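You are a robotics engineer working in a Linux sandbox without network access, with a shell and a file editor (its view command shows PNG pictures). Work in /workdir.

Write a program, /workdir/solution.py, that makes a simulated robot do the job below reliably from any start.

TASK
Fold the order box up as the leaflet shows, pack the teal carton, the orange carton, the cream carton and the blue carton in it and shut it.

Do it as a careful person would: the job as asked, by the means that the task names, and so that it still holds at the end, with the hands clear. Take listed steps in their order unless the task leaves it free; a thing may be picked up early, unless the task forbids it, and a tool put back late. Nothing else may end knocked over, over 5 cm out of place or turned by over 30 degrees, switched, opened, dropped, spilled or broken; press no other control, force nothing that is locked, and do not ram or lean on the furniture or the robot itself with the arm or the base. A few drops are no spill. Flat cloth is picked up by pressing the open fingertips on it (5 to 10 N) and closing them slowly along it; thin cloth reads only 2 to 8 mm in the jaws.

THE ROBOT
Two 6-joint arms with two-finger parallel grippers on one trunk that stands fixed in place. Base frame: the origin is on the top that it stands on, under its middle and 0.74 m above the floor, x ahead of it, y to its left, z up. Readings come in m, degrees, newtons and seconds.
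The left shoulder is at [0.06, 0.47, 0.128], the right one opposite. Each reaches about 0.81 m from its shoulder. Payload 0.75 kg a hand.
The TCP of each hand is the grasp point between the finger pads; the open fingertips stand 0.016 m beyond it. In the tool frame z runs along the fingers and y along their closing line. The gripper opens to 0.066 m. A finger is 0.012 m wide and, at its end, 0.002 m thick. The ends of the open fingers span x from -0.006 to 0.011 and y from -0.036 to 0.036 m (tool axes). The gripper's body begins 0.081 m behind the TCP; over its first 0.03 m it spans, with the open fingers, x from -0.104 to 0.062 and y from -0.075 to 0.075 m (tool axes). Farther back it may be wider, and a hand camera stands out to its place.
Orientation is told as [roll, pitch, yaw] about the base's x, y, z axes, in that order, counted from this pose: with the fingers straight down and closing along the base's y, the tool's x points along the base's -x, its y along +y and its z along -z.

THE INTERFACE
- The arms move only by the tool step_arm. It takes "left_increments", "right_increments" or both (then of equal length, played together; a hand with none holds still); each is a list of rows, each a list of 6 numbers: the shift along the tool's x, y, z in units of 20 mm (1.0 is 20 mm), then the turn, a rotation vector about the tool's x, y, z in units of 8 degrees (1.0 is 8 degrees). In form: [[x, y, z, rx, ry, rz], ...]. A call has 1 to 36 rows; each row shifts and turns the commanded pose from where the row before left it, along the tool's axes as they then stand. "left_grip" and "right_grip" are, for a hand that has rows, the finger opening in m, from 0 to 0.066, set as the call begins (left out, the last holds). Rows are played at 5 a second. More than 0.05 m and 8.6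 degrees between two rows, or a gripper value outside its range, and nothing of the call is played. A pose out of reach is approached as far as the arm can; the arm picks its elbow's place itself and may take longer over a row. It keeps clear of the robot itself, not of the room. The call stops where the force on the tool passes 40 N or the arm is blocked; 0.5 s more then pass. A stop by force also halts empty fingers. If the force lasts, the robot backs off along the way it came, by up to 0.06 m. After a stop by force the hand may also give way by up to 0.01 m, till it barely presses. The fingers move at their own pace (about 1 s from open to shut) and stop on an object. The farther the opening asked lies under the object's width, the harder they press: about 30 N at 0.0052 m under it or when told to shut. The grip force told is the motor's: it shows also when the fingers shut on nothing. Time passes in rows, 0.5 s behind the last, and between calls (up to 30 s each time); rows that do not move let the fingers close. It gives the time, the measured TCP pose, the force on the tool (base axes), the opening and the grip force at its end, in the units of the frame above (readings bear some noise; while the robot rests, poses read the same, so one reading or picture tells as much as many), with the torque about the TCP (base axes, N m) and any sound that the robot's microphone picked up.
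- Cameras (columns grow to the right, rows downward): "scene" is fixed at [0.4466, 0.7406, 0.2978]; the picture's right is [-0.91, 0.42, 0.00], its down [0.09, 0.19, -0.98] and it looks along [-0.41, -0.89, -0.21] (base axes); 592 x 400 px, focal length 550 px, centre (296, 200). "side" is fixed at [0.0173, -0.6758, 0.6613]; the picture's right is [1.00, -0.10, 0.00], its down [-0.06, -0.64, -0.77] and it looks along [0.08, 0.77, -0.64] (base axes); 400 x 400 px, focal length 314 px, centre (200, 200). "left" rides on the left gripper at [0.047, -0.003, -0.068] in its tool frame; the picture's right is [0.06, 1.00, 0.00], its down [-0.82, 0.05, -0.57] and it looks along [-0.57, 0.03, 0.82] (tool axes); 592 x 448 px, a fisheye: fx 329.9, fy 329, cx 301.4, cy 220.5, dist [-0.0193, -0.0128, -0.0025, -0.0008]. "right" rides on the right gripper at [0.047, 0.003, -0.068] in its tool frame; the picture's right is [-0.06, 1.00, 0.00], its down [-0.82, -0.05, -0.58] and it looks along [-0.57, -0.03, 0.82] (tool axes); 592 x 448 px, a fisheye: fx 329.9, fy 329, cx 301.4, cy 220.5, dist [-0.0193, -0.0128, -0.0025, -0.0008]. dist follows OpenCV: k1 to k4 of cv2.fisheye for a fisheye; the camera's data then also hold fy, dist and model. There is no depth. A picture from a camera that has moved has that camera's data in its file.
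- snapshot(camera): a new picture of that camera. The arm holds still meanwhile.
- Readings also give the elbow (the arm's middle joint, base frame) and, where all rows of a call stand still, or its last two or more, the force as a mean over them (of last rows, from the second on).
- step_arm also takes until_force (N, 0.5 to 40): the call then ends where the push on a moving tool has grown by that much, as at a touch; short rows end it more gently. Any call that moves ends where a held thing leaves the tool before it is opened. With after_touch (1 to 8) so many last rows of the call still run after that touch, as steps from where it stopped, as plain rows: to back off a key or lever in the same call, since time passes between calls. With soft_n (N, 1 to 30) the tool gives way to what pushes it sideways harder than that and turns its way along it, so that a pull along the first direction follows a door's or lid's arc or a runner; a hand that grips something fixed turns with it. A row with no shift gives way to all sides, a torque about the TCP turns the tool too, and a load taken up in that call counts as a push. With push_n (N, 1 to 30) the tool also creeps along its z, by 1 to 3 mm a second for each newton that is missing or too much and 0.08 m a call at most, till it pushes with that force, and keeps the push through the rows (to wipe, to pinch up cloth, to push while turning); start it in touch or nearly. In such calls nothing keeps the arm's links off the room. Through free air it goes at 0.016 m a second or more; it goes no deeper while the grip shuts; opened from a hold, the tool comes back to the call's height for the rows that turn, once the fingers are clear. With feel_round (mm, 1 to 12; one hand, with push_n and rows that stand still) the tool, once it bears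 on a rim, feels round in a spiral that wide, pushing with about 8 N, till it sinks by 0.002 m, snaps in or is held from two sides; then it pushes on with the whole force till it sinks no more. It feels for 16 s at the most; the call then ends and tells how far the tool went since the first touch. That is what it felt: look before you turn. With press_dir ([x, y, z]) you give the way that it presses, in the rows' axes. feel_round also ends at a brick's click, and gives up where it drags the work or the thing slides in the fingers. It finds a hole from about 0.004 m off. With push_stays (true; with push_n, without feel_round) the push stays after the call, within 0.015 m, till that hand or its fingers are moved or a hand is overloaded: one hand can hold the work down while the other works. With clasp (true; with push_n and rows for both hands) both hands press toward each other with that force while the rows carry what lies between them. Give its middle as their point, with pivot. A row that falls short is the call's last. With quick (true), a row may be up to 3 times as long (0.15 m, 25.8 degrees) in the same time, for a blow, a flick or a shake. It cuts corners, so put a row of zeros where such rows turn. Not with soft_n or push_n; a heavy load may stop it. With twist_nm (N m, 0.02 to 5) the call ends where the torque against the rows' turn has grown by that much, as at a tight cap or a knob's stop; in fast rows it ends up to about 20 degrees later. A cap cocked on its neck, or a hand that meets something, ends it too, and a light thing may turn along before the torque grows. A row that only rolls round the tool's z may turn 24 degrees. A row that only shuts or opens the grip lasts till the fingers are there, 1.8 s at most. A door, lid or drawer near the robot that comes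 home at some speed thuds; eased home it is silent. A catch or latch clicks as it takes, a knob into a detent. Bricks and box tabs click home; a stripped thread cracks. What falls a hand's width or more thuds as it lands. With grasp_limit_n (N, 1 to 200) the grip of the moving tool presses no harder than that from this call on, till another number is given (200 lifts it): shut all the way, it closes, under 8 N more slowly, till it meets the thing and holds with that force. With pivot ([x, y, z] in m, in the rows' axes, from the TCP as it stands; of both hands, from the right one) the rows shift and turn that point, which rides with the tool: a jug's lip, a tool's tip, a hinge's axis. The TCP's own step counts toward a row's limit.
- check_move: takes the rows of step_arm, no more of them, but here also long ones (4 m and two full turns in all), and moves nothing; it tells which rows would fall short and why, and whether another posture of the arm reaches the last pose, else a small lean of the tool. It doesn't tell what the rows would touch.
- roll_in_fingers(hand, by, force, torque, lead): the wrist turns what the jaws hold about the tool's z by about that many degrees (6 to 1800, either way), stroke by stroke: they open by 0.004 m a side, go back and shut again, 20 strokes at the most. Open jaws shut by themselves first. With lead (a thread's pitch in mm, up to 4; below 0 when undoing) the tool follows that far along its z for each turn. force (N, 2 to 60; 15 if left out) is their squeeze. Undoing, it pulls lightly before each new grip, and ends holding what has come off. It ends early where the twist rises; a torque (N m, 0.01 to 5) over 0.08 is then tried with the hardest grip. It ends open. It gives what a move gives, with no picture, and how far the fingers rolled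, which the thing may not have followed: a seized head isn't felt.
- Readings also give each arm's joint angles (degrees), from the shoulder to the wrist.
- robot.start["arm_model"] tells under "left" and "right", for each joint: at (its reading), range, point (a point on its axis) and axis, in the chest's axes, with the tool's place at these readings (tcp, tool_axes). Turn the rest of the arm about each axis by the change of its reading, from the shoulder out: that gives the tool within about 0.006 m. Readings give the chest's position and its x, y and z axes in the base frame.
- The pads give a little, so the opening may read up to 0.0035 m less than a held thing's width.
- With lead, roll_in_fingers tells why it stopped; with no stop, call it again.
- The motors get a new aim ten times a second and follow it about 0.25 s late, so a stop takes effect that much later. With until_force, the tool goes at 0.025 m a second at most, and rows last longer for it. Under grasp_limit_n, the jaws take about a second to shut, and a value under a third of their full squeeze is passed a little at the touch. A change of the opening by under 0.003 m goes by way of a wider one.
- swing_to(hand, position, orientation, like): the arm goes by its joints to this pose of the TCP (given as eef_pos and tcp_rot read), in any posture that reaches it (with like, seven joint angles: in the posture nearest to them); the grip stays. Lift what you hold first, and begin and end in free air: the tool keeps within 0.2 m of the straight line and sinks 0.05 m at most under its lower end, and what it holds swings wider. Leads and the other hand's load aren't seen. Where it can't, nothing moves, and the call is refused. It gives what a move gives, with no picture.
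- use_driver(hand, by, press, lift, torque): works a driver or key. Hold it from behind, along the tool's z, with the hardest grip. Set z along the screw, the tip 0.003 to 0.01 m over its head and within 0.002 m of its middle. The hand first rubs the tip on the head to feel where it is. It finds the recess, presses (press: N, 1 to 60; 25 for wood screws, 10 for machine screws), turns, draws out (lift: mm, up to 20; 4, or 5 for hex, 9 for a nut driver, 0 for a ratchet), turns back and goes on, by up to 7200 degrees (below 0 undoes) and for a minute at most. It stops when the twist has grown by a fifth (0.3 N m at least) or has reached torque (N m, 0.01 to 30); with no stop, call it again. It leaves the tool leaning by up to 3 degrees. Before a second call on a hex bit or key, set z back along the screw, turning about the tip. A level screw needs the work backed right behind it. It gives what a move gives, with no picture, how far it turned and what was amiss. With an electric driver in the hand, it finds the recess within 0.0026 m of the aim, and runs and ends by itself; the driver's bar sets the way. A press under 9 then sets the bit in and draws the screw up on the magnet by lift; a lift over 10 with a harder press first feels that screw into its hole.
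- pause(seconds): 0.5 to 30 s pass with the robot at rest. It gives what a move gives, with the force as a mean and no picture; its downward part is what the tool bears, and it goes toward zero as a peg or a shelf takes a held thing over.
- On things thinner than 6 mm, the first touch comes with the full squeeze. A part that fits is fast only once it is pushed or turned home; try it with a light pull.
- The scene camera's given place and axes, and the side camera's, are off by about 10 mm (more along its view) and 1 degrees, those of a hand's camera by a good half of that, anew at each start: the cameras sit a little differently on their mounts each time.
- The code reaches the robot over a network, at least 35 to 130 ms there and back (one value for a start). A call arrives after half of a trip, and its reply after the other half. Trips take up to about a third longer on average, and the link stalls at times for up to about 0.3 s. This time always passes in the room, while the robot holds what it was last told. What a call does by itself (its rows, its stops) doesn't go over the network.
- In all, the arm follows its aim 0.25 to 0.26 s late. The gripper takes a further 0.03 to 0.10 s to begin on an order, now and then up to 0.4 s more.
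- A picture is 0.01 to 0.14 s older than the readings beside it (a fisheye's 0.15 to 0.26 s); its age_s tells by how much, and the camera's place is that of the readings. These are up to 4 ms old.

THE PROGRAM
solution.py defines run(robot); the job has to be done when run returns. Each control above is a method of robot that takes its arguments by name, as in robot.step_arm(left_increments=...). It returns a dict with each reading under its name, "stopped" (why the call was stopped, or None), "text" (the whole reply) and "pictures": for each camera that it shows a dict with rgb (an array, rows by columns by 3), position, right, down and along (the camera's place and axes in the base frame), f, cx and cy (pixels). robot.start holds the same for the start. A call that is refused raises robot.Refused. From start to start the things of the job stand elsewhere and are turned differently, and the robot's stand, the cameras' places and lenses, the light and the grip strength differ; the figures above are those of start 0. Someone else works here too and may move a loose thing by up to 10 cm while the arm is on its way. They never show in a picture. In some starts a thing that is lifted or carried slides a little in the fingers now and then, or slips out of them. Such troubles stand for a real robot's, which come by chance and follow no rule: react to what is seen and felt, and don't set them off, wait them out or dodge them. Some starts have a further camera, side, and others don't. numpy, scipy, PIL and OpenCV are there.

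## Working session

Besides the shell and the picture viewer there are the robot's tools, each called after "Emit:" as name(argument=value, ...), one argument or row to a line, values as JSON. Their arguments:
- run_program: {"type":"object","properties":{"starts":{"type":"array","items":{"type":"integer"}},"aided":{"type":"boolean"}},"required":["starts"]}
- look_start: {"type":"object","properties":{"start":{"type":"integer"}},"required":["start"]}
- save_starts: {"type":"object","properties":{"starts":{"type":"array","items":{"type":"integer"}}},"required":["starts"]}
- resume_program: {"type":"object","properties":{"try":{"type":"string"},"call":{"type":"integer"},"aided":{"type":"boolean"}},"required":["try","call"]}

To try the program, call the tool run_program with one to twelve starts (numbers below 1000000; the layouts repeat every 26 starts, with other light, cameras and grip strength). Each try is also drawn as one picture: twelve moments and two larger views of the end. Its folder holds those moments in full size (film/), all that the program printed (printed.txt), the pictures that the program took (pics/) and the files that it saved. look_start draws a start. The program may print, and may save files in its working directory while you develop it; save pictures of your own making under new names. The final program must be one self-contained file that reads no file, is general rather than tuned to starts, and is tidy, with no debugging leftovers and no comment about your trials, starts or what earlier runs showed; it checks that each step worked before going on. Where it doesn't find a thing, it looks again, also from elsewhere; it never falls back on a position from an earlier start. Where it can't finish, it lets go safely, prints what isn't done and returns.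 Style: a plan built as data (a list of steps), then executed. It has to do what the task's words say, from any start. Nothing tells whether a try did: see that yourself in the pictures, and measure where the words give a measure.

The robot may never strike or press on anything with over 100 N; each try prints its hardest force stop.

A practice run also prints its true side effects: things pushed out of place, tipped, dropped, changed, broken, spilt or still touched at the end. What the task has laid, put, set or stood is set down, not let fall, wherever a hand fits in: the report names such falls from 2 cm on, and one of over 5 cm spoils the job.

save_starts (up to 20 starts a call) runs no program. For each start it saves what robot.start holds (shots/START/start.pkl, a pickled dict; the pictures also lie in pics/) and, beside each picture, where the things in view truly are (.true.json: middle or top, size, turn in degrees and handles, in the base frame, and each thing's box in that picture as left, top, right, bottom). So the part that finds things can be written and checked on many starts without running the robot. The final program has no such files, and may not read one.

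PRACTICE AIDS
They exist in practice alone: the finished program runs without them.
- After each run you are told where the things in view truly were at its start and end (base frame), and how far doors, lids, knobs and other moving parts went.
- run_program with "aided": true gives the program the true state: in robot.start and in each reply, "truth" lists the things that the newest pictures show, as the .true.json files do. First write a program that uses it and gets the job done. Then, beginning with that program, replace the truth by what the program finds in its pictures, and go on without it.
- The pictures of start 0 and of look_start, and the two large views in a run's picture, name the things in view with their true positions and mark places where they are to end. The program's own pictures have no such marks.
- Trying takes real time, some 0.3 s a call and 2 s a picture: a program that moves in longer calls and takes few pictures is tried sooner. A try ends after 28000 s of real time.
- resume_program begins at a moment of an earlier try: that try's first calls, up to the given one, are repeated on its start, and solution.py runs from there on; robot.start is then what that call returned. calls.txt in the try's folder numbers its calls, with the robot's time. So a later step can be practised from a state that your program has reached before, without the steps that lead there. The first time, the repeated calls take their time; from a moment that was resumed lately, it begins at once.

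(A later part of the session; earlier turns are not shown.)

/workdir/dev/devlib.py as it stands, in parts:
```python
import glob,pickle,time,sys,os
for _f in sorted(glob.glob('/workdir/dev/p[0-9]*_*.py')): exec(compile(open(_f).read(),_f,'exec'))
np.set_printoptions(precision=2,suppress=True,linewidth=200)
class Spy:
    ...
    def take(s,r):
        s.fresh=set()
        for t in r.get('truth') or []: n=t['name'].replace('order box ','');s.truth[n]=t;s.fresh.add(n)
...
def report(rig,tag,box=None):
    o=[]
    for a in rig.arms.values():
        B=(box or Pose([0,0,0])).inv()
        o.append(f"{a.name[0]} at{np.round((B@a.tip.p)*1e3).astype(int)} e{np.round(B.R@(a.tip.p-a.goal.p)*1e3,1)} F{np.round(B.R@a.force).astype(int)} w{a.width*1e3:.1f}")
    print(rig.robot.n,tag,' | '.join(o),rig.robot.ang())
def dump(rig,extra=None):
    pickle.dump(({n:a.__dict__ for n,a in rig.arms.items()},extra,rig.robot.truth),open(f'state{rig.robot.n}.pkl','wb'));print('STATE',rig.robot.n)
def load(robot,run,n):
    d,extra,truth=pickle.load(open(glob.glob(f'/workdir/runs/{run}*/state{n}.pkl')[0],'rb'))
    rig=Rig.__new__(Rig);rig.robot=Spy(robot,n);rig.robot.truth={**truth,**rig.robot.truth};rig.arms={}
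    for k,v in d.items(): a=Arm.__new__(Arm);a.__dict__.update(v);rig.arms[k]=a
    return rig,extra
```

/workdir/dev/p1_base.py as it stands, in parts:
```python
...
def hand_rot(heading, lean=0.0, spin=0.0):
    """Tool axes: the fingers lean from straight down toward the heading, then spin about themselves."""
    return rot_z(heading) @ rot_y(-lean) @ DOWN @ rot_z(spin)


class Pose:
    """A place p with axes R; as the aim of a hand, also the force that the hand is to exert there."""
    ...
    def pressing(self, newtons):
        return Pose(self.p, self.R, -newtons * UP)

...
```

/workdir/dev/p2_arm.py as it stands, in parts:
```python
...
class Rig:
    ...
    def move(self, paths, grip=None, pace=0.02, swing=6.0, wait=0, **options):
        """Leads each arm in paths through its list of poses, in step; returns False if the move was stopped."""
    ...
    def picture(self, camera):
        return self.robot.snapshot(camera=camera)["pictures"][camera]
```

```bash
cd /workdir; ls start0 start0/pics shots/0 shots/0/pics runs/008_start2 runs/008_start2/pics; cat runs/008_start2/printed.txt | tail -40; cat start0/pics/000_scene.true.json 2>/dev/null | head -50
```

```text
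runs/008_start2:
calls.txt
film
film.png
pics
printed.txt
solution.py
state23.pkl
state45.pkl

runs/008_start2/pics:
000_left.json
000_left.png
000_right.json
000_right.png
000_scene.json
000_scene.png
000_side.json
000_side.png
005_left.json
005_left.png
006_right.json
006_right.png
008_left.json
008_left.png
009_right.json
009_right.png
011_left.json
011_left.png
012_right.json
012_right.png
015_left.json
015_left.png
016_right.json
016_right.png
019_left.json
019_left.png
020_right.json
020_right.png
022_left.json
022_left.png
023_right.json
023_right.png
026_left.json
026_left.png
027_right.json
027_right.png
036_left.json
036_left.png
048_left.json
048_left.png
049_side.json
049_side.png
053_left.json
053_left.png

shots/0:
pics
start.pkl

shots/0/pics:
000_left.json
000_left.png
000_left.true.json
000_right.json
000_right.png
000_right.true.json
000_scene.json
000_scene.png
000_scene.true.json
000_side.json
000_side.png
000_side.true.json

start0:
pics

start0/pics:
000_left.json
000_left.png
000_right.json
000_right.png
000_scene.json
000_scene.png
000_side.json
000_side.png
blank [150.  32.   0.] -87.0 box [0.154, 0.023, 0.002] -84.0 t0  0.456506463
6 cal l at[-151   51   99] e[-0.9  1.1 -0.8] F[1 2 3] w65.9 | r at[150  52  99] e[-0.2  1.8 -1. ] F[ 7 -4 -2] w65.9 box [0.154, 0.023, 0.002] -84.0 t0 
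9 cal l at[-171   30   60] e[-1.2 -0.1  0. ] F[7 1 0] w65.9 | r at[171  31  59] e[ 0.6  0.9 -1.4] F[-7  5 -1] w65.9 box [0.154, 0.023, 0.002] -84.0 t0 
12 cal l at[-160   41  101] e[-0.2  0.7  0.7] F[ 1 -1 -6] w65.9 | r at[160  40  99] e[ 0.4  0.  -1.2] F[-1  0 -5] w65.9 box [0.154, 0.023, 0.002] -84.0 t0 
15 cal l at[-149    0  100] e[ 1.1 -0.2 -0.1] F[-7 -1 -2] w65.9 | r at[151   0 100] e[ 0.9  0.1 -0.2] F[ 9 -4 -1] w65.9 box [0.154, 0.023, 0.002] -84.0 t0 
18 cal l at[-160   79   99] e[ 0.1 -0.7 -1.4] F[6 3 2] w65.9 | r at[162  80  99] e[ 1.5 -0.  -0.9] F[-1 -1  4] w65.9 box [0.154, 0.023, 0.002] -84.0 t0 
21 cal l at[-149   99  120] e[ 1.2 -0.9 -0.2] F[-8 -4 -2] w65.9 | r at[150  98 119] e[-0.5 -1.7 -1.4] F[ 8 -6 -2] w65.9 box [0.154, 0.023, 0.002] -84.0 t0 
blank [156.85  20.48   0.  ] -83.74968556727636 [1.34 0.84 0.79 0.6  1.55 1.13 0.36 0.44 1.7  1.49 2.02 0.55 0.55 0.42] [0.94 0.95 0.96 0.94 0.9  0.93 0.99 0.99 0.91 0.93 0.89 0.89 0.95 0.95] 3.094044309
[-0.54  0.33 -0.23  1.28 -0.55  0.57] [-6.6   1.07  1.03] [-0.2   0.79 -0.07 -0.   -0.03  0.03 -0.05  0.03 -0.    0.04  0.   -0.    0.13 -0.    0.07] 
 fr [0.33 0.39 0.59 0.32 0.26 0.49] [-0.06 -0.28  0.    0.26 -0.08 -0.16] [0.05 0.17 0.15]
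[ 0.84 -0.17  0.33 -2.19 -1.58 -1.22] [0.6  1.61 3.02] [ 0.36  0.02 -0.19 -0.   -0.01  0.02 -0.18  0.02 -0.   -0.   -0.    0.    0.   -0.02 -0.02] 
 fr [0.31 0.52 0.5  0.32 0.18 0.38] [-0.01 -0.31 -0.11  0.11 -0.02  0.05] [0.01 0.06 0.04]
STATE 23
[[-0.    0.82  0.57]
 [ 1.    0.    0.  ]
 [-0.    0.57 -0.82]]
24 above l at[-140    0   38] e[-0.3  0.5 -1. ] F[5 2 0] w30.1 | r at[30 -2 28] e[ 0.3 -1.5 -2.2] F[-1  0  3] w0.0 box [0.154, 0.023, 0.002] -84.0 t0 
25 z0.012 l at[-141    0   19] e[-1.5  0.  -2.1] F[0 1 3] w30.1 | r at[30 -2 16] e[ 0.  -2.4 -1.4] F[-2  0  3] w0.0 box [0.154, 0.023, 0.002] -84.0 t0 
26 z0.008 l at[-141    0   15] e[-1.4  0.1 -1.4] F[0 1 2] w30.1 | r at[30 -2 12] e[ 0.1 -2.5 -1.2] F[-1  0  4] w0.0 box [0.154, 0.023, 0.002] -84.0 t0 
27 z0.005 l at[-142    0   12] e[-1.9  0.3 -1.6] F[1 1 3] w30.1 | r at[30 -2  9] e[ 0.1 -2.4 -0.6] F[-1  1  5] w0.0 box [0.154, 0.023, 0.002] -84.0 t0 
28 z0.003 l at[-141    0   10] e[-1.7  0.1 -1.2] F[-3  0  5] w30.1 | r at[30 -3  7] e[ 0.2 -2.7 -0.6] F[-2  1  5] w0.0 box [0.154, 0.023, 0.002] -84.0 t0 
29 z0.001 l at[-142    0   10] e[-1.9  0.   0.7] F[-10   0  11] w30.1 | r at[30 -2  6] e[ 0.2 -2.5 -0.4] F[ 2 -1  5] w0.0 box [0.154, 0.023, 0.002] -84.0 t0 
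30 press l at[-142    0   10] e[-1.8  0.1  1.8] F[-8  0 10] w29.9 | r at[30 -2  5] e[ 0.1 -2.4 -0. ] F[-1  0 14] w0.0 box [0.155, 0.023, 0.002] -84.0 t0 
32 u-0.148 l at[-138    1   11] e[-2.6  0.8  2.1] F[-23  -2  11] w30.7 | r at[30 -2  5] e[-0.  -2.3 -0. ] F[ 0  0 16] w0.0 box [0.155, 0.023, 0.002] -84.0 t0 
33 u-0.145 l at[-136    1   11] e[-2.8  0.9  2.1] F[-24  -1  10] w30.7 | r at[30 -2  5] e[-0.  -2.3 -0. ] F[ 1  1 15] w0.0 box [0.155, 0.023, 0.002] -84.0 t0 
34 u-0.142 l at[-132    1   11] e[-2.7  1.3  2.3] F[-24   0  10] w30.7 | r at[30 -2  5] e[-0.  -2.3 -0. ] F[ 0  0 16] w0.0 box [0.155, 0.023, 0.002] -84.0 t0 
35 u-0.139 l at[-129    2   11] e[-2.7  2.3  1.2] F[-24  -1  11] w30.9 | r at[31 -2  5] e[ 0.6 -2.5 -0.2] F[ 3  0 17] w0.0 box [0.155, 0.022, 0.002] -84.0 t0 
36 u-0.136 l at[-129    2   11] e[-5.3  2.2 -1.7] F[-17   0   3] w31.7 | r at[31 -3  5] e[ 0.8 -2.6 -0. ] F[ 3 -1 17] w0.0 box [0.155, 0.022, 0.002] -84.0 t0 
37 u-0.13 l at[-128    0   11] e[-10.6   0.3  -7.1] F[-18  -1  -1] w32.8 | r at[31 -3  5] e[ 0.9 -2.5 -0. ] F[ 2  0 18] w0.0 box [0.155, 0.022, 0.002] -84.0 t0 
38 u-0.12 l at[-125   -1   15] e[-16.8  -1.  -13.4] F[-29  -1   0] w34.4 | r at[33 -2  5] e[ 3.5 -2.4 -0.2] F[ 6  0 21] w0.0 box [0.155, 0.019, 0.002] -84.0 t0 ls=3
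39 u-0.11 l at[-122   -1   13] e[-24.7  -1.4 -20.5] F[-37  -1   2] w35.5 | r at[35 -2  5] e[ 5.  -2.2 -0.3] F[11 -1 23] w0.0 box [0.155, 0.018, 0.002] -84.0 t0 ls=1
  !! 40 ['stopped in row 4 (left hand): the force on the tool passed its limit at 40 N (the readings are from after the stop); the commanded pose is now the measured one']
40 u-0.1 l at[-119   -2   14] e[0. 0. 0.] F[1 0 1] w42.9 | r at[36 -2  5] e[ 6.  -2.1  0.3] F[ 3 -2  4] w0.0 box [0.156, 0.016, 0.002] -84.0 t0 
42  l at[-119   -2   14] e[0. 0. 0.] F[1 0 1] w42.9 | r at[36 -2  5] e[ 6.  -2.1  0.3] F[ 3 -2  4] w0.0 box [0.156, 0.016, 0.002] -84.0 t0 
43 back l at[-149    1   50] e[-1.4  0.7  1.9] F[ 7  2 -3] w36.6 | r at[36 -2  5] e[ 5.9 -2.1  0.4] F[1 0 1] w0.0 box [0.156, 0.016, 0.002] -84.0 t0 
44  l at[-151    1   50] e[-3.2  0.7  1.2] F[ 5  1 -2] w36.6 | r at[36 -2  5] e[ 5.7 -2.2  0.5] F[1 0 1] w0.0 box [0.156, 0.017, 0.002] -84.0 t0 
STATE 45
```

View /workdir/runs/008_start2/film.png

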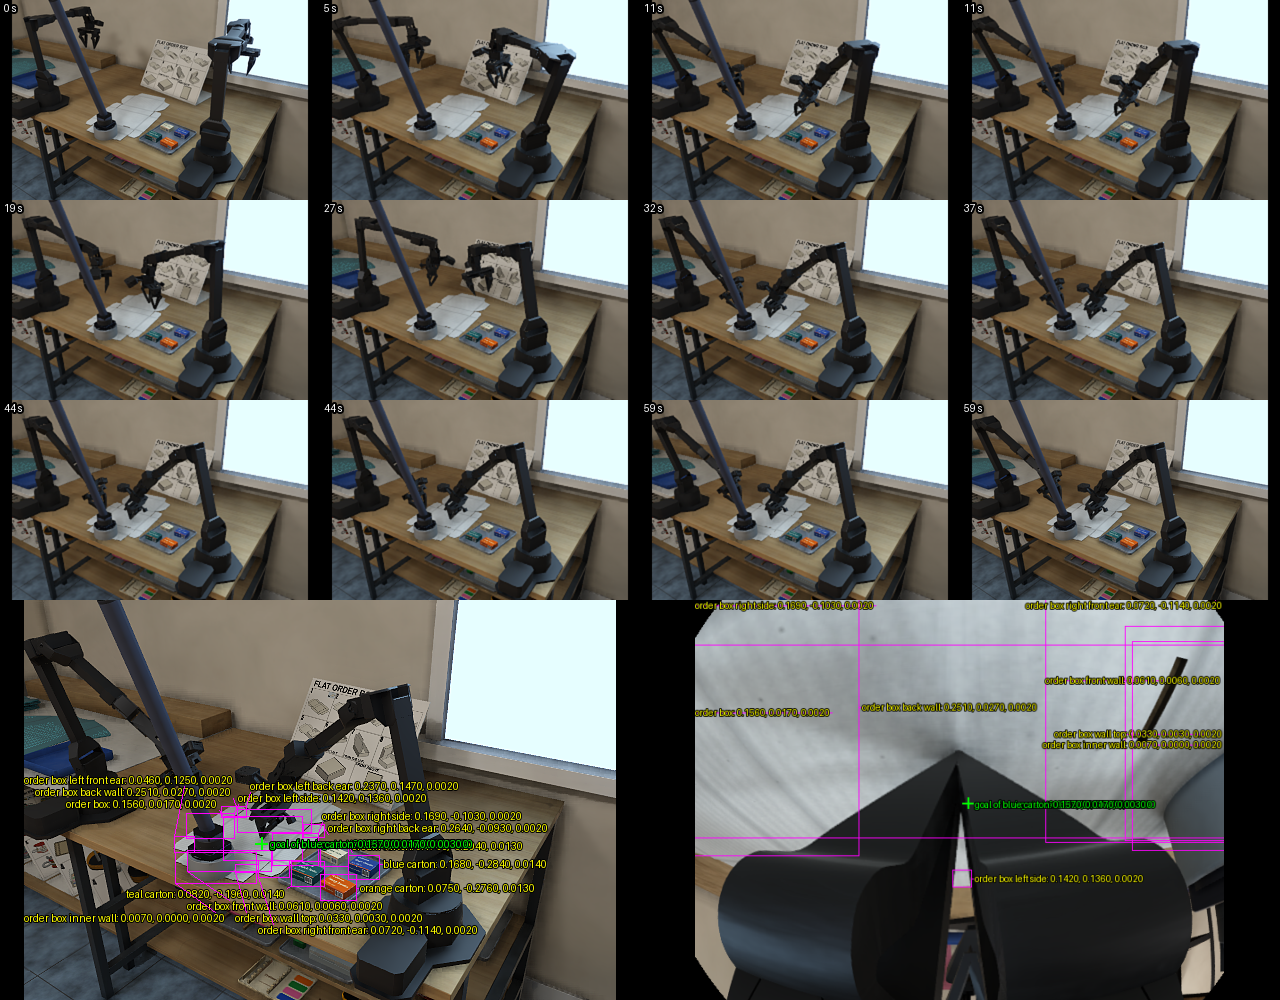

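```bash
cd /workdir; cat > solution.py <<'E'
import sys; sys.path.insert(0,'/workdir/dev')
import devlib; from devlib import *
def run(robot):
    rig,box=load(robot,'008_start2',23)
    L,R=rig.arms['left'],rig.arms['right']
    def P(u,v,z,hd,ln=0,sp=0,f=0,off=(0,0,0)): return (box@Pose([u,v,z],hand_rot(hd,ln,sp))@Pose(-np.array(off,float))).pressing(f)
    def go(tag,paths,**k): rig.move(paths,**k);report(rig,tag,box)
    W=.05;off=(0,W/2,0);sp=-90;ln=12
    F=lambda u,z,ln=ln,f=0:P(u,0,z,0,ln,sp,off=off,f=f)
    go('above',{R:[P(.04,0,.03,180,25)],L:[F(-.152,.03)]},grip={R:0,L:W})
    go('down',{R:[P(.04,0,.01,180,25),P(.04,0,.005,180,25,f=10)],L:[F(-.152,.006),F(-.152,.0015)]},pace=.004)
    for u in (-.148,-.145,-.142): go(f'u{u}',{L:[F(u,.0015)]},pace=.003)
    for th,r in ((4,.045),(8,.045),(14,.045),(22,.044),(32,.042),(45,.04)):
        go(f'th{th}',{L:[F(-.0965-r*np.cos(np.radians(th)),.0015+r*np.sin(np.radians(th)))]},pace=.003)
    rig.picture('left')
    go('in',{L:[F(-.112,.032)]},pace=.003)
    go('in',{L:[F(-.098,.034,0)]},pace=.003)
    rig.picture('left');rig.picture('side');dump(rig,box)
    go('out',{L:[F(-.14,.03,0)]},pace=.005)
    rig.take(rig.robot.pause(seconds=10));report(rig,'',box)
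E
```

```text
(no output)
```

Emit:
resume_program(
  try="008_start2",
  call=23,
  aided=true,
)

```text
start 2: the program ran to its end; ended at 58 s after 18 calls; force stops 1, the hardest at 40 N; side effects: none; picture: runs/009_start2/film.png
truly, at the start (base frame, m): order box middle [0.154, 0.023, 0.002], turned -84.0 degrees; teal carton middle [0.082, -0.196, 0.014], turned -92.0 degrees; order box inside top [0.156, 0.023, 0.003], turned -84.0 degrees; orange carton middle [0.075, -0.276, 0.013], turned -98.0 degrees; cream carton middle [0.175, -0.204, 0.013], turned -98.0 degrees; blue carton middle [0.168, -0.284, 0.014], turned -92.0 degrees; order box left lid wing middle [0.33, 0.153, 0.002], turned to 0.0 degrees (shut 90.0, open 0.0); picking tray middle [0.126, -0.24, 0.006], turned -95.0 degrees; order box left back ear middle [0.236, 0.153, 0.002], turned to 0.0 degrees (shut 90.0, open 0.0); order box right lid wing middle [0.355, -0.066, 0.002], turned to 0.0 degrees (shut 90.0, open 0.0); order box right back ear middle [0.262, -0.087, 0.002], turned to 0.0 degrees (shut 90.0, open 0.0)
truly, at the end (base frame, m): order box middle [0.155, 0.022, 0.002], turned -84.0 degrees; teal carton middle [0.082, -0.196, 0.014], turned -92.0 degrees; order box inside top [0.157, 0.022, 0.003], turned -84.0 degrees; orange carton middle [0.075, -0.276, 0.013], turned -98.0 degrees; cream carton middle [0.175, -0.204, 0.013], turned -98.0 degrees; blue carton middle [0.168, -0.284, 0.014], turned -92.0 degrees; order box left side middle [0.142, 0.141, 0.002], turned to 0.4 degrees (shut 90.0, open 0.0); order box right side middle [0.168, -0.098, 0.002], turned to 0.1 degrees (shut 90.0, open 0.0); order box left back ear middle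 [0.237, 0.151, 0.002], turned to 0.1 degrees (shut 90.0, open 0.0); order box front wall middle [0.06, 0.011, 0.002], turned to 0.0 degrees (shut 90.0, open 0.0); order box back wall middle [0.251, 0.032, 0.002], turned to 0.1 degrees (shut 90.0, open 0.0); order box left front ear middle [0.046, 0.131, 0.002], turned to 0.0 degrees (shut 90.0, open 0.0); order box right front ear middle [0.071, -0.109, 0.002], turned to 0.0 degrees (shut 90.0, open 0.0); order box right back ear middle [0.263, -0.088, 0.002], turned to 0.1 degrees (shut 90.0, open 0.0); order box wall top middle [0.033, 0.008, 0.002], turned to -0.0 degrees (shut 90.0, open 0.0); order box inner wall middle [0.006, 0.006, 0.002], turned to -0.0 degrees (shut 90.0, open 0.0)
truly, parts that move: order box left lid wing turns from 90 (shut) to 0 (open) degrees: 0 at the start, 0 to 0 on the way, 0 at the end; order box left back ear turns from 90 (shut) to 0 (open) degrees: 0 at the start, 0 to 0.1 on the way, 0.1 at the end; order box right lid wing turns from 90 (shut) to 0 (open) degrees: 0 at the start, 0 to 0 on the way, 0 at the end; order box right back ear turns from 90 (shut) to 0 (open) degrees: 0 at the start, 0 to 0.1 on the way, 0.1 at the end; order box left side turns from 90 (shut) to 0 (open) degrees: 0 at the start, 0 to 0.4 on the way, 0.4 at the end; order box right side turns from 90 (shut) to 0 (open) degrees: 0 at the start, 0 to 0.1 on the way, 0.1 at the end; order box right front ear turns from 90 (shut) to 0 (open) degrees: -0 at the start, -0 to -0 on the way, 0 at the end; order box left front ear turns from 90 (shut) to 0 (open) degrees: -0 at the start, -0 to -0 on the way, 0 at the end
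24 above l at[-129    0   33] e[-1.5 -0.  -2.1] F[ 8  4 -1] w49.9 | r at[40  0 28] e[ 0.4  0.  -1.6] F[-1  0  5] w0.0 box [0.154, 0.023, 0.002] -84.0 t0 
25 down l at[-128   -2    6] e[-0.5 -1.8 -0.6] F[1 0 6] w49.9 | r at[42 -2  5] e[ 1.7 -1.9 -0. ] F[ 4 -1 18] w0.0 box [0.154, 0.023, 0.002] -84.0 t0 
26 u-0.148 l at[-123   -1    7] e[ 0.7 -1.1  0.2] F[-7  0  0] w49.9 | r at[42 -2  5] e[ 1.8 -1.8 -0. ] F[ 7 -2 16] w0.0 box [0.154, 0.023, 0.002] -84.0 t0 
27 u-0.145 l at[-120   -1    8] e[ 0.4 -1.   1. ] F[-8  0  0] w49.9 | r at[42 -2  5] e[ 1.8 -1.7 -0.1] F[ 7 -2 17] w0.0 box [0.154, 0.023, 0.002] -84.0 t0 
28 u-0.142 l at[-119   -1    6] e[-1.8 -1.  -0.6] F[-10   1   1] w50.6 | r at[42 -2  5] e[ 1.8 -1.7 -0.1] F[ 6 -2 16] w0.0 box [0.154, 0.023, 0.002] -84.0 t0 
29 th4 l at[-119   -2    7] e[-2.3 -1.6 -2.3] F[-2  1 -7] w50.4 | r at[42 -2  5] e[ 1.9 -1.8 -0.1] F[ 6 -1 18] w0.0 box [0.154, 0.023, 0.002] -84.0 t0 
30 th8 l at[-116   -1   12] e[ 0.3 -1.3 -0.7] F[-1  1 -7] w49.9 | r at[42 -2  5] e[ 1.9 -1.8 -0.1] F[ 6 -2 17] w0.0 box [0.154, 0.023, 0.002] -84.0 t0 
31 th14 l at[-115   -2   16] e[ 0.3 -1.7 -1.2] F[ 0  2 -7] w49.9 | r at[42 -2  5] e[ 1.9 -1.8 -0.1] F[ 7  0 16] w0.0 box [0.154, 0.023, 0.002] -84.0 t0 
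32 th22 l at[-113    0   22] e[-0.1 -0.3 -1.4] F[-1  2 -6] w49.9 | r at[42 -2  5] e[ 1.8 -2.2 -0.1] F[ 6 -1 17] w0.0 box [0.154, 0.023, 0.002] -84.0 t0 
33 th32 l at[-108    0   29] e[-0.1  0.1 -0. ] F[-2  1 -5] w49.9 | r at[42 -2  5] e[ 1.8 -2.1 -0.2] F[ 6 -1 17] w0.0 box [0.154, 0.023, 0.002] -84.0 t0 
34 th45 l at[-100    0   35] e[ 0.3 -0.1  0.3] F[-7  0  0] w49.9 | r at[41 -2  5] e[ 1.5 -2.   0.1] F[ 6 -1 17] w0.0 box [0.154, 0.023, 0.002] -84.0 t0 
36 in l at[-87   1  36] e[ 0.4  0.5 -0.9] F[-8 -1  0] w49.9 | r at[41 -2  5] e[ 1.5 -2.   0.1] F[ 6 -1 17] w0.0 box [0.154, 0.023, 0.002] -84.0 t0 
  !! 37 ['stopped in row 5 (left hand): the force on the tool passed its limit at 40 N (the readings are from after the stop); the commanded pose is now the measured one']
37 in l at[-81   3  39] e[0. 0. 0.] F[2 0 3] w49.9 | r at[43 -1  5] e[ 3.3 -1.4  0.2] F[ 6 -2  3] w0.0 box [0.155, 0.021, 0.002] -84.0 t0 
STATE 39
40 out l at[-112    0   32] e[3.2 0.3 1.9] F[ 8  0 -2] w49.9 | r at[43 -1  5] e[ 3.5 -1.1  0.3] F[ 3 -2  2] w0.0 box [0.155, 0.021, 0.002] -84.0 t0 
41  l at[-113    1   32] e[1.8 0.7 2.3] F[ 6  0 -3] w49.9 | r at[43 -1  6] e[ 2.8 -1.3  0.6] F[1 0 0] w0.0 box [0.155, 0.022, 0.002] -84.0 t0
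```

```bash
cd /workdir; cat > solution.py <<'E'
import sys; sys.path.insert(0,'/workdir/dev')
import devlib; from devlib import *
def run(robot):
    rig,box=load(robot,'008_start2',23)
    L,R=rig.arms['left'],rig.arms['right']
    def go(tag,paths,**k): rig.move(paths,**k);report(rig,tag,box)
    W=.04
    def F(s,u,z,ln=10,f=(0,0)):  # s=-1 left side of the box
        return box@(Pose([s*u,0,z],hand_rot(90+90*s,ln,90*s))@Pose([0,s*W/2,0])) if 0 else box@Pose((Pose([s*u,0,z],hand_rot(90+90*s,ln,90*s))@Pose([0,s*W/2,0])).p,hand_rot(90+90*s,ln,90*s),(-s*f[0],0,-f[1]))
    def both(tag,*pts,**k): go(tag,{L:[F(-1,*p) for p in pts],R:[F(1,*p) for p in pts]},**k)
    both('above',(.152,.03),grip={L:W,R:W})
    both('down',(.152,.006),(.152,.0005),pace=.004)
    both('in',(.1445,.0005),pace=.003)
    both('sq',(.1445,.0005,10,(10,0)),pace=.003,wait=1)
    for th,f in ((3,10),(6,10),(10,8),(15,5),(25,3),(40,2),(55,2),(70,1)):
        both(f'th{th}',(.0965+.048*np.cos(np.radians(th)),.0005+.046*np.sin(np.radians(th)),10,(f,0)),pace=.003)
    rig.picture('left')
    both('90',(.098,.038,15),pace=.003)
    rig.picture('left');rig.picture('side');dump(rig,box)
    both('out',(.135,.036,15),pace=.005)
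    rig.take(rig.robot.pause(seconds=10));report(rig,'',box)
E
```

```text
(no output)
```

Emit:
resume_program(
  try="008_start2",
  call=23,
  aided=true,
)

```text
start 2: the program ran to its end; ended at 59 s after 18 calls; force stops 0; side effects: none; picture: runs/010_start2/film.png
truly, at the start (base frame, m): order box middle [0.154, 0.023, 0.002], turned -84.0 degrees; teal carton middle [0.082, -0.196, 0.014], turned -92.0 degrees; order box inside top [0.156, 0.023, 0.003], turned -84.0 degrees; orange carton middle [0.075, -0.276, 0.013], turned -98.0 degrees; cream carton middle [0.175, -0.204, 0.013], turned -98.0 degrees; blue carton middle [0.168, -0.284, 0.014], turned -92.0 degrees; order box left lid wing middle [0.33, 0.153, 0.002], turned to 0.0 degrees (shut 90.0, open 0.0); picking tray middle [0.126, -0.24, 0.006], turned -95.0 degrees; order box left back ear middle [0.236, 0.153, 0.002], turned to 0.0 degrees (shut 90.0, open 0.0); order box right lid wing middle [0.355, -0.066, 0.002], turned to 0.0 degrees (shut 90.0, open 0.0); order box right back ear middle [0.262, -0.087, 0.002], turned to 0.0 degrees (shut 90.0, open 0.0)
truly, at the end (base frame, m): order box middle [0.155, 0.025, 0.002], turned -84.0 degrees; teal carton middle [0.082, -0.196, 0.014], turned -92.0 degrees; order box inside top [0.157, 0.025, 0.003], turned -84.0 degrees; orange carton middle [0.075, -0.276, 0.013], turned -98.0 degrees; cream carton middle [0.175, -0.204, 0.013], turned -98.0 degrees; blue carton middle [0.168, -0.284, 0.014], turned -92.0 degrees; order box left side middle [0.142, 0.145, 0.002], turned to 0.2 degrees (shut 90.0, open 0.0); order box right side middle [0.168, -0.095, 0.002], turned to -0.0 degrees (shut 90.0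, open 0.0); order box left back ear middle [0.236, 0.155, 0.002], turned to 0.2 degrees (shut 90.0, open 0.0); order box right back ear middle [0.263, -0.084, 0.002], turned to 0.3 degrees (shut 90.0, open 0.0); order box right front ear middle [0.072, -0.106, 0.002], turned to -0.0 degrees (shut 90.0, open 0.0); order box left front ear middle [0.045, 0.134, 0.002], turned to 0.0 degrees (shut 90.0, open 0.0); picking tray middle [0.126, -0.24, 0.006], turned -95.0 degrees; order box back wall middle [0.25, 0.035, 0.002], turned to 0.0 degrees (shut 90.0, open 0.0); order box front wall middle [0.06, 0.014, 0.002], turned to 0.2 degrees (shut 90.0, open 0.0); order box wall top middle [0.033, 0.011, 0.002], turned to 0.2 degrees (shut 90.0, open 0.0)
truly, parts that move: order box left lid wing turns from 90 (shut) to 0 (open) degrees: 0 at the start, 0 to 0 on the way, 0 at the end; order box left back ear turns from 90 (shut) to 0 (open) degrees: 0 at the start, 0 to 0.2 on the way, 0.2 at the end; order box right lid wing turns from 90 (shut) to 0 (open) degrees: 0 at the start, 0 to 0 on the way, 0 at the end; order box right back ear turns from 90 (shut) to 0 (open) degrees: 0 at the start, 0 to 0.3 on the way, 0.3 at the end; order box right side turns from 90 (shut) to 0 (open) degrees: 0 at the start, 0 to 0 on the way, -0 at the end; order box left side turns from 90 (shut) to 0 (open) degrees: 0 at the start, 0 to 0.2 on the way, 0.2 at the end; order box back wall turns from 90 (shut) to 0 (open) degrees: -0 at the start, -0.6 to -0 on the way, 0 at the end; order box lid turns from 90 (shut) to 0 (open) degrees: 0 at the start, 0 to 0 on the way, 0 at the end
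24 above l at[-133    1   32] e[-0.8  0.6 -1.2] F[ 7  3 -2] w40.0 | r at[133  -1  31] e[ 0.4 -1.4 -2.2] F[-9  4 -2] w40.0 box [0.154, 0.023, 0.002] -84.0 t0 
25 down l at[-133   -1    4] e[-0.9 -1.2  0.2] F[1 0 7] w40.2 | r at[132  -1   4] e[-0.4 -1.4  0. ] F[0 1 9] w40.2 box [0.154, 0.023, 0.002] -84.0 t0 
26 in l at[-125   -1    5] e[-0.4 -0.5  0.9] F[-6  0  2] w40.0 | r at[129  -1   4] e[ 4.6 -0.8 -0.1] F[14 -5  7] w41.3 box [0.154, 0.023, 0.002] -84.0 t0 
27 sq l at[-122    0    6] e[ 2.8 -0.2  1.6] F[-14   0   2] w42.2 | r at[124   1   5] e[-0.9  0.8  0.6] F[14 -2  2] w42.2 box [0.155, 0.022, 0.002] -83.0 t0 
28 th3 l at[-122    0    6] e[ 2.9  0.  -0.3] F[-7  0 -7] w42.2 | r at[124   1   5] e[-0.7  0.9 -1.1] F[10  0 -7] w42.2 box [0.155, 0.022, 0.002] -83.0 t0 
29 th6 l at[-122    0    7] e[ 2.6  0.1 -1.4] F[-9  2 -8] w42.1 | r at[124   1   7] e[-0.7  1.1 -1.8] F[ 8  0 -8] w42.1 box [0.156, 0.022, 0.004] -83.0 t0 
30 th10 l at[-122    0   11] e[ 2.1 -0.2 -0.6] F[-7  1 -7] w41.9 | r at[124   1  10] e[ 0.3  1.5 -2.2] F[ 7  0 -8] w41.9 box [0.155, 0.022, 0.007] -83.0 t1 
31 th15 l at[-122    0   15] e[ 0.8 -0.3 -0.5] F[-5  1 -6] w41.3 | r at[124   1  13] e[ 1.3  1.5 -2.7] F[ 5  1 -7] w41.3 box [0.155, 0.022, 0.011] -83.0 t1 
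32 th25 l at[-117   -1   25] e[ 3.5 -0.9  1.9] F[-1  1 -7] w40.0 | r at[118   0  23] e[-2.5  0.4 -0.8] F[ 1  1 -6] w40.0 box [0.155, 0.025, 0.002] -84.0 t0 
33 th40 l at[-111    1   35] e[2.5 0.8 1.1] F[-1  1 -5] w40.0 | r at[112   0  33] e[-1.8  0.1 -0.3] F[ 1  1 -5] w40.0 box [0.155, 0.025, 0.002] -84.0 t0 
34 th55 l at[-101    2   43] e[2.8 1.6 1.1] F[-7  0  0] w40.0 | r at[103   0  43] e[-1.8  0.3  0.9] F[ 8 -3  0] w40.0 box [0.155, 0.025, 0.002] -84.0 t0 
35 th70 l at[-93   2  47] e[0.2 1.7 0.2] F[-9 -1  1] w40.0 | r at[93  0 47] e[ 0.2 -0.4 -0.3] F[ 7 -2  0] w40.0 box [0.155, 0.025, 0.002] -84.0 t0 
37 90 l at[-80  -1  41] e[-1.8 -1.1 -2. ] F[2 1 3] w40.0 | r at[80 -1 40] e[ 1.  -1.4 -2.7] F[-3  0  2] w40.0 box [0.155, 0.025, 0.002] -84.0 t0 
STATE 39
40 out l at[-117    0   38] e[-1.1 -0.3 -2.8] F[ 9 -1 -2] w40.0 | r at[116  -2  39] e[-0.  -1.7 -2.7] F[-10   4  -2] w40.0 box [0.155, 0.025, 0.002] -84.0 t0 
41  l at[-118    0   38] e[-2.   0.2 -3. ] F[ 5  0 -2] w40.0 | r at[116  -1  39] e[ 0.8 -1.3 -2.4] F[-6  3 -2] w40.0 box [0.155, 0.025, 0.002] -84.0 t0
```

```bash
cd /workdir
cat > solution.py <<'E'
import sys; sys.path.insert(0,'/workdir/dev')
import devlib; from devlib import *
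def run(robot):
    rig,box=load(robot,'008_start2',23)
    L,R=rig.arms['left'],rig.arms['right']
    def go(tag,paths,**k): rig.move(paths,**k);report(rig,tag,box)
    W=.04
    def F(s,u,z,ln=10,f=(0,0),W=W):
        return box@Pose((Pose([s*u,0,z],hand_rot(90+90*s,ln,90*s))@Pose([0,s*W/2,0])).p,hand_rot(90+90*s,ln,90*s),(-s*f[0],0,-f[1]))
    def one(tag,*pts,**k): go(tag,{L:[F(-1,*p) for p in pts]},**k)
    go('above',{L:[F(-1,.152,.03)],R:[F(1,0,.03,45,W=0)]},grip={L:W,R:0})
    go('down',{L:[F(-1,.152,.006),F(-1,.152,.0005)],R:[F(1,0,.008,45,W=0),F(1,0,.0045,45,(0,15),W=0)]},pace=.004)
    one('in',(.1445,.0005),pace=.003)
    one('sq',(.1445,.0005,10,(14,0)),pace=.003,wait=1)
    for th,f in ((3,14),(6,14),(10,14),(15,12),(25,8),(40,5),(55,3),(70,3)):
        one(f'th{th}',(.0965+.048*np.cos(np.radians(th)),.0005+.046*np.sin(np.radians(th)),10,(f,0)),pace=.003)
    rig.picture('left')
    one('90',(.098,.038,15),pace=.003)
    rig.picture('left');rig.picture('side');dump(rig,box)
    one('out',(.135,.03,15),pace=.005)
    rig.take(rig.robot.pause(seconds=10));report(rig,'',box)
E
```

```text
(no output)
```

Emit:
resume_program(
  try="008_start2",
  call=23,
  aided=true,
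)

```text
start 2: the program ran to its end; ended at 60 s after 18 calls; force stops 0; side effects: order is still touched; picture: runs/011_start2/film.png
truly, at the start (base frame, m): order box middle [0.154, 0.023, 0.002], turned -84.0 degrees; teal carton middle [0.082, -0.196, 0.014], turned -92.0 degrees; order box inside top [0.156, 0.023, 0.003], turned -84.0 degrees; orange carton middle [0.075, -0.276, 0.013], turned -98.0 degrees; cream carton middle [0.175, -0.204, 0.013], turned -98.0 degrees; blue carton middle [0.168, -0.284, 0.014], turned -92.0 degrees; order box left lid wing middle [0.33, 0.153, 0.002], turned to 0.0 degrees (shut 90.0, open 0.0); picking tray middle [0.126, -0.24, 0.006], turned -95.0 degrees; order box left back ear middle [0.236, 0.153, 0.002], turned to 0.0 degrees (shut 90.0, open 0.0); order box right lid wing middle [0.355, -0.066, 0.002], turned to 0.0 degrees (shut 90.0, open 0.0); order box right back ear middle [0.262, -0.087, 0.002], turned to 0.0 degrees (shut 90.0, open 0.0)
truly, at the end (base frame, m): order box middle [0.155, 0.023, 0.002], turned -84.0 degrees; teal carton middle [0.082, -0.196, 0.014], turned -92.0 degrees; order box inside top [0.156, 0.023, 0.003], turned -84.0 degrees; orange carton middle [0.075, -0.276, 0.013], turned -98.0 degrees; cream carton middle [0.175, -0.204, 0.013], turned -98.0 degrees; blue carton middle [0.168, -0.284, 0.014], turned -92.0 degrees; order box left side middle [0.141, 0.143, 0.002], turned to 0.0 degrees (shut 90.0, open 0.0); order box back wall middle [0.25, 0.034, 0.002], turned to 0.0 degrees (shut 90.0, open 0.0); order box front wall middle [0.059, 0.013, 0.002], turned to 0.0 degrees (shut 90.0, open 0.0); order box left back ear middle [0.236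, 0.153, 0.002], turned to 0.0 degrees (shut 90.0, open 0.0); order box right side middle [0.168, -0.097, 0.002], turned to 0.0 degrees (shut 90.0, open 0.0); order box left front ear middle [0.045, 0.132, 0.002], turned to -0.0 degrees (shut 90.0, open 0.0); order box wall top middle [0.032, 0.01, 0.002], turned to -0.0 degrees (shut 90.0, open 0.0); order box right back ear middle [0.262, -0.086, 0.002], turned to 0.1 degrees (shut 90.0, open 0.0); order box right front ear middle [0.071, -0.107, 0.002], turned to -0.0 degrees (shut 90.0, open 0.0); order box inner wall middle [0.005, 0.007, 0.002], turned to -0.0 degrees (shut 90.0, open 0.0)
truly, parts that move: order box left lid wing turns from 90 (shut) to 0 (open) degrees: 0 at the start, 0 to 0 on the way, 0 at the end; order box left back ear turns from 90 (shut) to 0 (open) degrees: 0 at the start, 0 to 0 on the way, 0 at the end; order box right lid wing turns from 90 (shut) to 0 (open) degrees: 0 at the start, 0 to 0 on the way, 0 at the end; order box right back ear turns from 90 (shut) to 0 (open) degrees: 0 at the start, 0 to 0.1 on the way, 0.1 at the end; order box right side turns from 90 (shut) to 0 (open) degrees: 0 at the start, 0 to 0 on the way, 0 at the end; order box left side turns from 90 (shut) to 0 (open) degrees: 0 at the start, 0 to 6.6 on the way, 0 at the end; order box back wall turns from 90 (shut) to 0 (open) degrees: -0 at the start, -0 to 0.1 on the way, 0 at the end; order box lid turns from 90 (shut) to 0 (open) degrees: 0 at the start, 0 to 0 on the way, 0 at the end
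24 above l at[-134    0   32] e[-1.4  0.  -1.1] F[ 8  3 -2] w40.0 | r at[-1  0 29] e[-0.6 -0.2 -1.4] F[-1  0  4] w0.0 box [0.154, 0.023, 0.002] -84.0 t0 
25 down l at[-134   -1    4] e[-1.3 -1.3  0.3] F[0 2 8] w40.2 | r at[ 2 -1  3] e[ 1.9 -1.1 -1.2] F[ 8 -2 21] w0.0 box [0.154, 0.023, 0.002] -84.0 t0 
26 in l at[-126   -1    5] e[-1.  -0.6  0.8] F[-7  0  2] w40.0 | r at[ 2 -1  3] e[ 1.8 -1.  -1.1] F[ 8 -2 21] w0.0 box [0.154, 0.023, 0.002] -84.0 t0 
27 sq l at[-122   -1    5] e[ 2.6 -1.2  1.2] F[-17   0   0] w43.4 | r at[ 2 -1  3] e[ 1.8 -1.  -1.1] F[ 9 -2 23] w0.0 box [0.154, 0.023, 0.002] -84.0 t0 
28 th3 l at[-122   -1    6] e[ 2.7 -1.2 -0.8] F[-12  -1  -8] w43.4 | r at[ 2 -1  3] e[ 1.8 -1.  -1.1] F[ 9 -2 21] w0.0 box [0.154, 0.023, 0.002] -84.0 t0 
29 th6 l at[-122   -1    8] e[ 2.5 -1.2 -0.7] F[-13   0  -9] w43.0 | r at[ 2 -1  3] e[ 1.8 -1.  -1.1] F[ 9 -3 22] w0.0 box [0.154, 0.023, 0.002] -84.0 t0 ls=4
30 th10 l at[-122   -1   11] e[ 2.1 -1.  -1.3] F[-13   0 -10] w43.0 | r at[ 2 -1  3] e[ 1.8 -1.  -1.1] F[ 9 -2 22] w0.0 box [0.155, 0.023, 0.002] -84.0 t0 ls=7
31 th15 l at[-109    0   24] e[14.1  0.4  7.7] F[ 0  2 -5] w40.2 | r at[ 2 -1  3] e[ 1.8 -0.8 -1.2] F[ 9 -3 21] w0.0 box [0.155, 0.023, 0.002] -84.0 t0 
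32 th25 l at[-110    0   28] e[10.5  0.   4.4] F[ 0  1 -5] w40.2 | r at[ 2 -1  3] e[ 1.8 -0.8 -1.1] F[ 7 -3 22] w0.0 box [0.155, 0.023, 0.002] -84.0 t0 
33 th40 l at[-107    0   37] e[6.4 0.1 3.4] F[-2  1 -5] w40.2 | r at[ 2 -1  3] e[ 1.7 -0.8 -1.1] F[ 7 -2 22] w0.0 box [0.155, 0.023, 0.002] -84.0 t0 
34 th55 l at[-101    0   44] e[ 3.2 -0.1  1.9] F[-8  0 -2] w40.2 | r at[ 2 -1  3] e[ 1.7 -0.8 -1.1] F[ 8 -3 21] w0.0 box [0.155, 0.023, 0.002] -84.0 t0 
35 th70 l at[-90   0  49] e[3.  0.4 2.2] F[-8  1  0] w40.2 | r at[ 2 -1  3] e[ 1.7 -0.8 -1.1] F[ 7 -2 22] w0.0 box [0.155, 0.023, 0.002] -84.0 t0 
37 90 l at[-80  -3  42] e[-1.6 -2.6 -1.6] F[ 1 -1  4] w40.2 | r at[ 2 -1  3] e[ 1.7 -0.8 -1.1] F[ 8 -2 21] w0.0 box [0.155, 0.023, 0.002] -84.0 t0 
STATE 39
40 out l at[-116   -2   33] e[-0.6 -1.7 -1.9] F[ 9  0 -1] w40.2 | r at[ 2 -1  3] e[ 1.7 -0.8 -1.1] F[ 8 -1 20] w0.0 box [0.155, 0.023, 0.002] -84.0 t0 
41  l at[-117   -1   33] e[-1.7 -1.4 -2. ] F[ 5  0 -1] w40.2 | r at[ 2 -1  3] e[ 1.6 -0.8 -1.1] F[ 8 -3 20] w0.0 box [0.155, 0.023, 0.002] -84.0 t0
```

```bash
cd /workdir; cat > solution.py <<'E'
import sys; sys.path.insert(0,'/workdir/dev')
import devlib; from devlib import *
def run(robot):
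    rig,box=load(robot,'008_start2',23)
    L,R=rig.arms['left'],rig.arms['right']
    def go(tag,paths,**k): rig.move(paths,**k);report(rig,tag,box)
    W=.04
    def F(s,u,z,ln=10,f=(0,0),W=W):
        return box@Pose((Pose([s*u,0,z],hand_rot(90+90*s,ln,90*s))@Pose([0,s*W/2,0])).p,hand_rot(90+90*s,ln,90*s),(-s*f[0],0,-f[1]))
    def one(tag,*pts,**k): go(tag,{L:[F(-1,*p) for p in pts]},**k)
    go('above',{L:[F(-1,.152,.03)],R:[F(1,0,.03,45,W=0)]},grip={L:W,R:0})
    go('down',{L:[F(-1,.152,.006),F(-1,.152,.0005)],R:[F(1,0,.008,45,W=0),F(1,0,.0045,45,(0,15),W=0)]},pace=.004)
    one('in',(.1445,0,10,(0,3)),pace=.003)
    one('sq',(.1445,0,10,(18,4)),pace=.003,wait=1)
    def arc(th,f): 
        t=np.radians(th);return (.0965+.048*np.cos(t)-.0015*np.sin(t),-.001+.048*np.sin(t),10,(f*np.cos(t),f*np.sin(t)))
    one('20',*[arc(t,18) for t in (4,8,12,16,20)],pace=.004)
    one('40',*[arc(t,f) for t,f in ((25,15),(30,12),(35,8),(40,5))],pace=.005)
    rig.picture('left');dump(rig,box)
    one('out',(.16,.02,10),pace=.005)
    rig.take(rig.robot.pause(seconds=10));report(rig,'',box)
E
```

```text
(no output)
```

Emit:
resume_program(
  try="008_start2",
  call=23,
  aided=true,
)

```text
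start 2: the program ran to its end; ended at 50 s after 9 calls; force stops 0; side effects: order is still touched; picture: runs/012_start2/film.png
truly, at the start (base frame, m): order box middle [0.154, 0.023, 0.002], turned -84.0 degrees; teal carton middle [0.082, -0.196, 0.014], turned -92.0 degrees; order box inside top [0.156, 0.023, 0.003], turned -84.0 degrees; orange carton middle [0.075, -0.276, 0.013], turned -98.0 degrees; cream carton middle [0.175, -0.204, 0.013], turned -98.0 degrees; blue carton middle [0.168, -0.284, 0.014], turned -92.0 degrees; order box left lid wing middle [0.33, 0.153, 0.002], turned to 0.0 degrees (shut 90.0, open 0.0); picking tray middle [0.126, -0.24, 0.006], turned -95.0 degrees; order box left back ear middle [0.236, 0.153, 0.002], turned to 0.0 degrees (shut 90.0, open 0.0); order box right lid wing middle [0.355, -0.066, 0.002], turned to 0.0 degrees (shut 90.0, open 0.0); order box right back ear middle [0.262, -0.087, 0.002], turned to 0.0 degrees (shut 90.0, open 0.0)
truly, at the end (base frame, m): order box middle [0.155, 0.023, 0.002], turned -84.0 degrees; teal carton middle [0.082, -0.196, 0.014], turned -92.0 degrees; order box inside top [0.156, 0.023, 0.003], turned -84.0 degrees; orange carton middle [0.075, -0.276, 0.013], turned -98.0 degrees; cream carton middle [0.175, -0.204, 0.013], turned -98.0 degrees; blue carton middle [0.168, -0.284, 0.014], turned -92.0 degrees; order box left side middle [0.141, 0.143, 0.002], turned to 0.0 degrees (shut 90.0, open 0.0); order box back wall middle [0.25, 0.033, 0.002], turned to 0.0 degrees (shut 90.0, open 0.0); order box front wall middle [0.059, 0.012, 0.002], turned to 0.0 degrees (shut 90.0, open 0.0); order box left back ear middle [0.236, 0.153,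 0.002], turned to 0.1 degrees (shut 90.0, open 0.0); order box right side middle [0.168, -0.097, 0.002], turned to 0.0 degrees (shut 90.0, open 0.0); order box left front ear middle [0.045, 0.132, 0.002], turned to 0.0 degrees (shut 90.0, open 0.0); order box wall top middle [0.032, 0.009, 0.002], turned to -0.0 degrees (shut 90.0, open 0.0); order box right back ear middle [0.262, -0.087, 0.002], turned to 0.0 degrees (shut 90.0, open 0.0); order box right front ear middle [0.071, -0.108, 0.002], turned to -0.0 degrees (shut 90.0, open 0.0); order box inner wall middle [0.005, 0.006, 0.002], turned to -0.0 degrees (shut 90.0, open 0.0)
truly, parts that move: order box left lid wing turns from 90 (shut) to 0 (open) degrees: 0 at the start, 0 to 0 on the way, 0 at the end; order box left back ear turns from 90 (shut) to 0 (open) degrees: 0 at the start, 0 to 0.1 on the way, 0.1 at the end; order box right lid wing turns from 90 (shut) to 0 (open) degrees: 0 at the start, 0 to 0 on the way, 0 at the end; order box right back ear turns from 90 (shut) to 0 (open) degrees: 0 at the start, 0 to 0 on the way, 0 at the end; order box right side turns from 90 (shut) to 0 (open) degrees: 0 at the start, 0 to 0 on the way, 0 at the end; order box left side turns from 90 (shut) to 0 (open) degrees: 0 at the start, 0 to 10.5 on the way, 0 at the end; order box back wall turns from 90 (shut) to 0 (open) degrees: -0 at the start, -0 to 0.1 on the way, 0 at the end; order box lid turns from 90 (shut) to 0 (open) degrees: 0 at the start, 0 to 0 on the way, 0 at the end
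24 above l at[-134    0   32] e[-1.4  0.  -1.1] F[ 8  3 -2] w40.0 | r at[-1  0 29] e[-0.6 -0.2 -1.4] F[-1  0  4] w0.0 box [0.154, 0.023, 0.002] -84.0 t0 
25 down l at[-133   -1    4] e[-0.7 -1.2  0.2] F[1 0 7] w40.2 | r at[ 2 -1  3] e[ 1.9 -1.1 -1.2] F[ 6 -2 20] w0.0 box [0.154, 0.023, 0.002] -84.0 t0 
26 in l at[-132   -1    4] e[-7.  -0.8  0.5] F[-18  -1  16] w42.2 | r at[ 2 -1  3] e[ 1.8 -1.1 -1.1] F[ 6 -2 21] w0.0 box [0.154, 0.023, 0.002] -84.0 t0 
27 sq l at[-122    0    5] e[3.3 0.  1.9] F[-26  -1   6] w43.8 | r at[ 2 -1  3] e[ 2.1 -1.1 -1.3] F[ 8 -1 22] w0.0 box [0.154, 0.023, 0.002] -84.0 t0 
28 20 l at[-121    0   14] e[ 0.2 -0.4 -5.3] F[-14  -1 -10] w43.0 | r at[ 2 -1  3] e[ 2.1 -1.1 -1.3] F[ 7 -3 22] w0.0 box [0.154, 0.023, 0.002] -84.0 t0 ls=10
29 40 l at[-110    0   34] e[2.8 0.1 0.5] F[-2  0 -4] w39.8 | r at[ 2 -1  3] e[ 2.1 -1.1 -1.3] F[ 7 -3 20] w0.0 box [0.154, 0.023, 0.002] -84.0 t0 
STATE 30
31 out l at[-141   -1   22] e[-1.1 -1.2 -1.3] F[ 8  0 -2] w39.8 | r at[ 2 -1  3] e[ 2.1 -1.1 -1.3] F[ 7 -2 21] w0.0 box [0.154, 0.023, 0.002] -84.0 t0 
32  l at[-143   -1   22] e[-2.4 -0.8 -1.7] F[ 6  0 -2] w39.8 | r at[ 2 -1  3] e[ 1.7 -1.  -1. ] F[ 7 -2 20] w0.0 box [0.155, 0.023, 0.002] -84.0 t0
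```

```bash
cd /workdir; cat > solution.py <<'E'
import sys; sys.path.insert(0,'/workdir/dev')
import devlib; from devlib import *
def run(robot):
    rig,box=load(robot,'008_start2',23)
    L,R=rig.arms['left'],rig.arms['right']
    def go(tag,paths,**k): rig.move(paths,**k);report(rig,tag,box)
    W=.04
    def F(s,u,z,ln=10,f=(0,0),W=W):
        return box@Pose((Pose([s*u,0,z],hand_rot(90+90*s,ln,90*s))@Pose([0,s*W/2,0])).p,hand_rot(90+90*s,ln,90*s),(-s*f[0],0,-f[1]))
    def one(tag,*pts,**k): go(tag,{L:[F(-1,*p) for p in pts]},**k);print('    tip',(box.inv()@(L.tip@np.array([0,L.width/2,0])))*1e3)
    go('above',{L:[F(-1,.152,.03,0)],R:[F(1,0,.03,45,W=0)]},grip={L:W,R:0})
    go('down',{L:[F(-1,.152,.006,0),F(-1,.152,.0005,0)],R:[F(1,0,.008,45,W=0),F(1,0,.0045,45,(0,15),W=0)]},pace=.004)
    one('in',(.144,0.0003,0,(0,0)),pace=.003)
    one('in',(.144,0,0,(3,6)),pace=.003,wait=1)
    one('sq',(.1445,0,0,(18,9)),pace=.003,wait=1);rig.picture('left')
    def arc(th,f,d=0): 
        t=np.radians(th);return (.0965+.048*np.cos(t)-.0015*np.sin(t),.048*np.sin(t),0,(f*np.cos(t),f*np.sin(t)+d))
    one('0',arc(0,18,3),pace=.004)
    for t in (5,10,15,20,25,30):
        one(str(t),arc(t,18,3-t/3),pace=.002);rig.picture('left')
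    one('40',*[arc(t,f,-6) for t,f in ((35,12),(40,8))],pace=.005)
    rig.picture('left');dump(rig,box)
    one('out',(.16,.02,10),pace=.005)
    rig.take(rig.robot.pause(seconds=10));report(rig,'',box)
E
```

```text
(no output)
```

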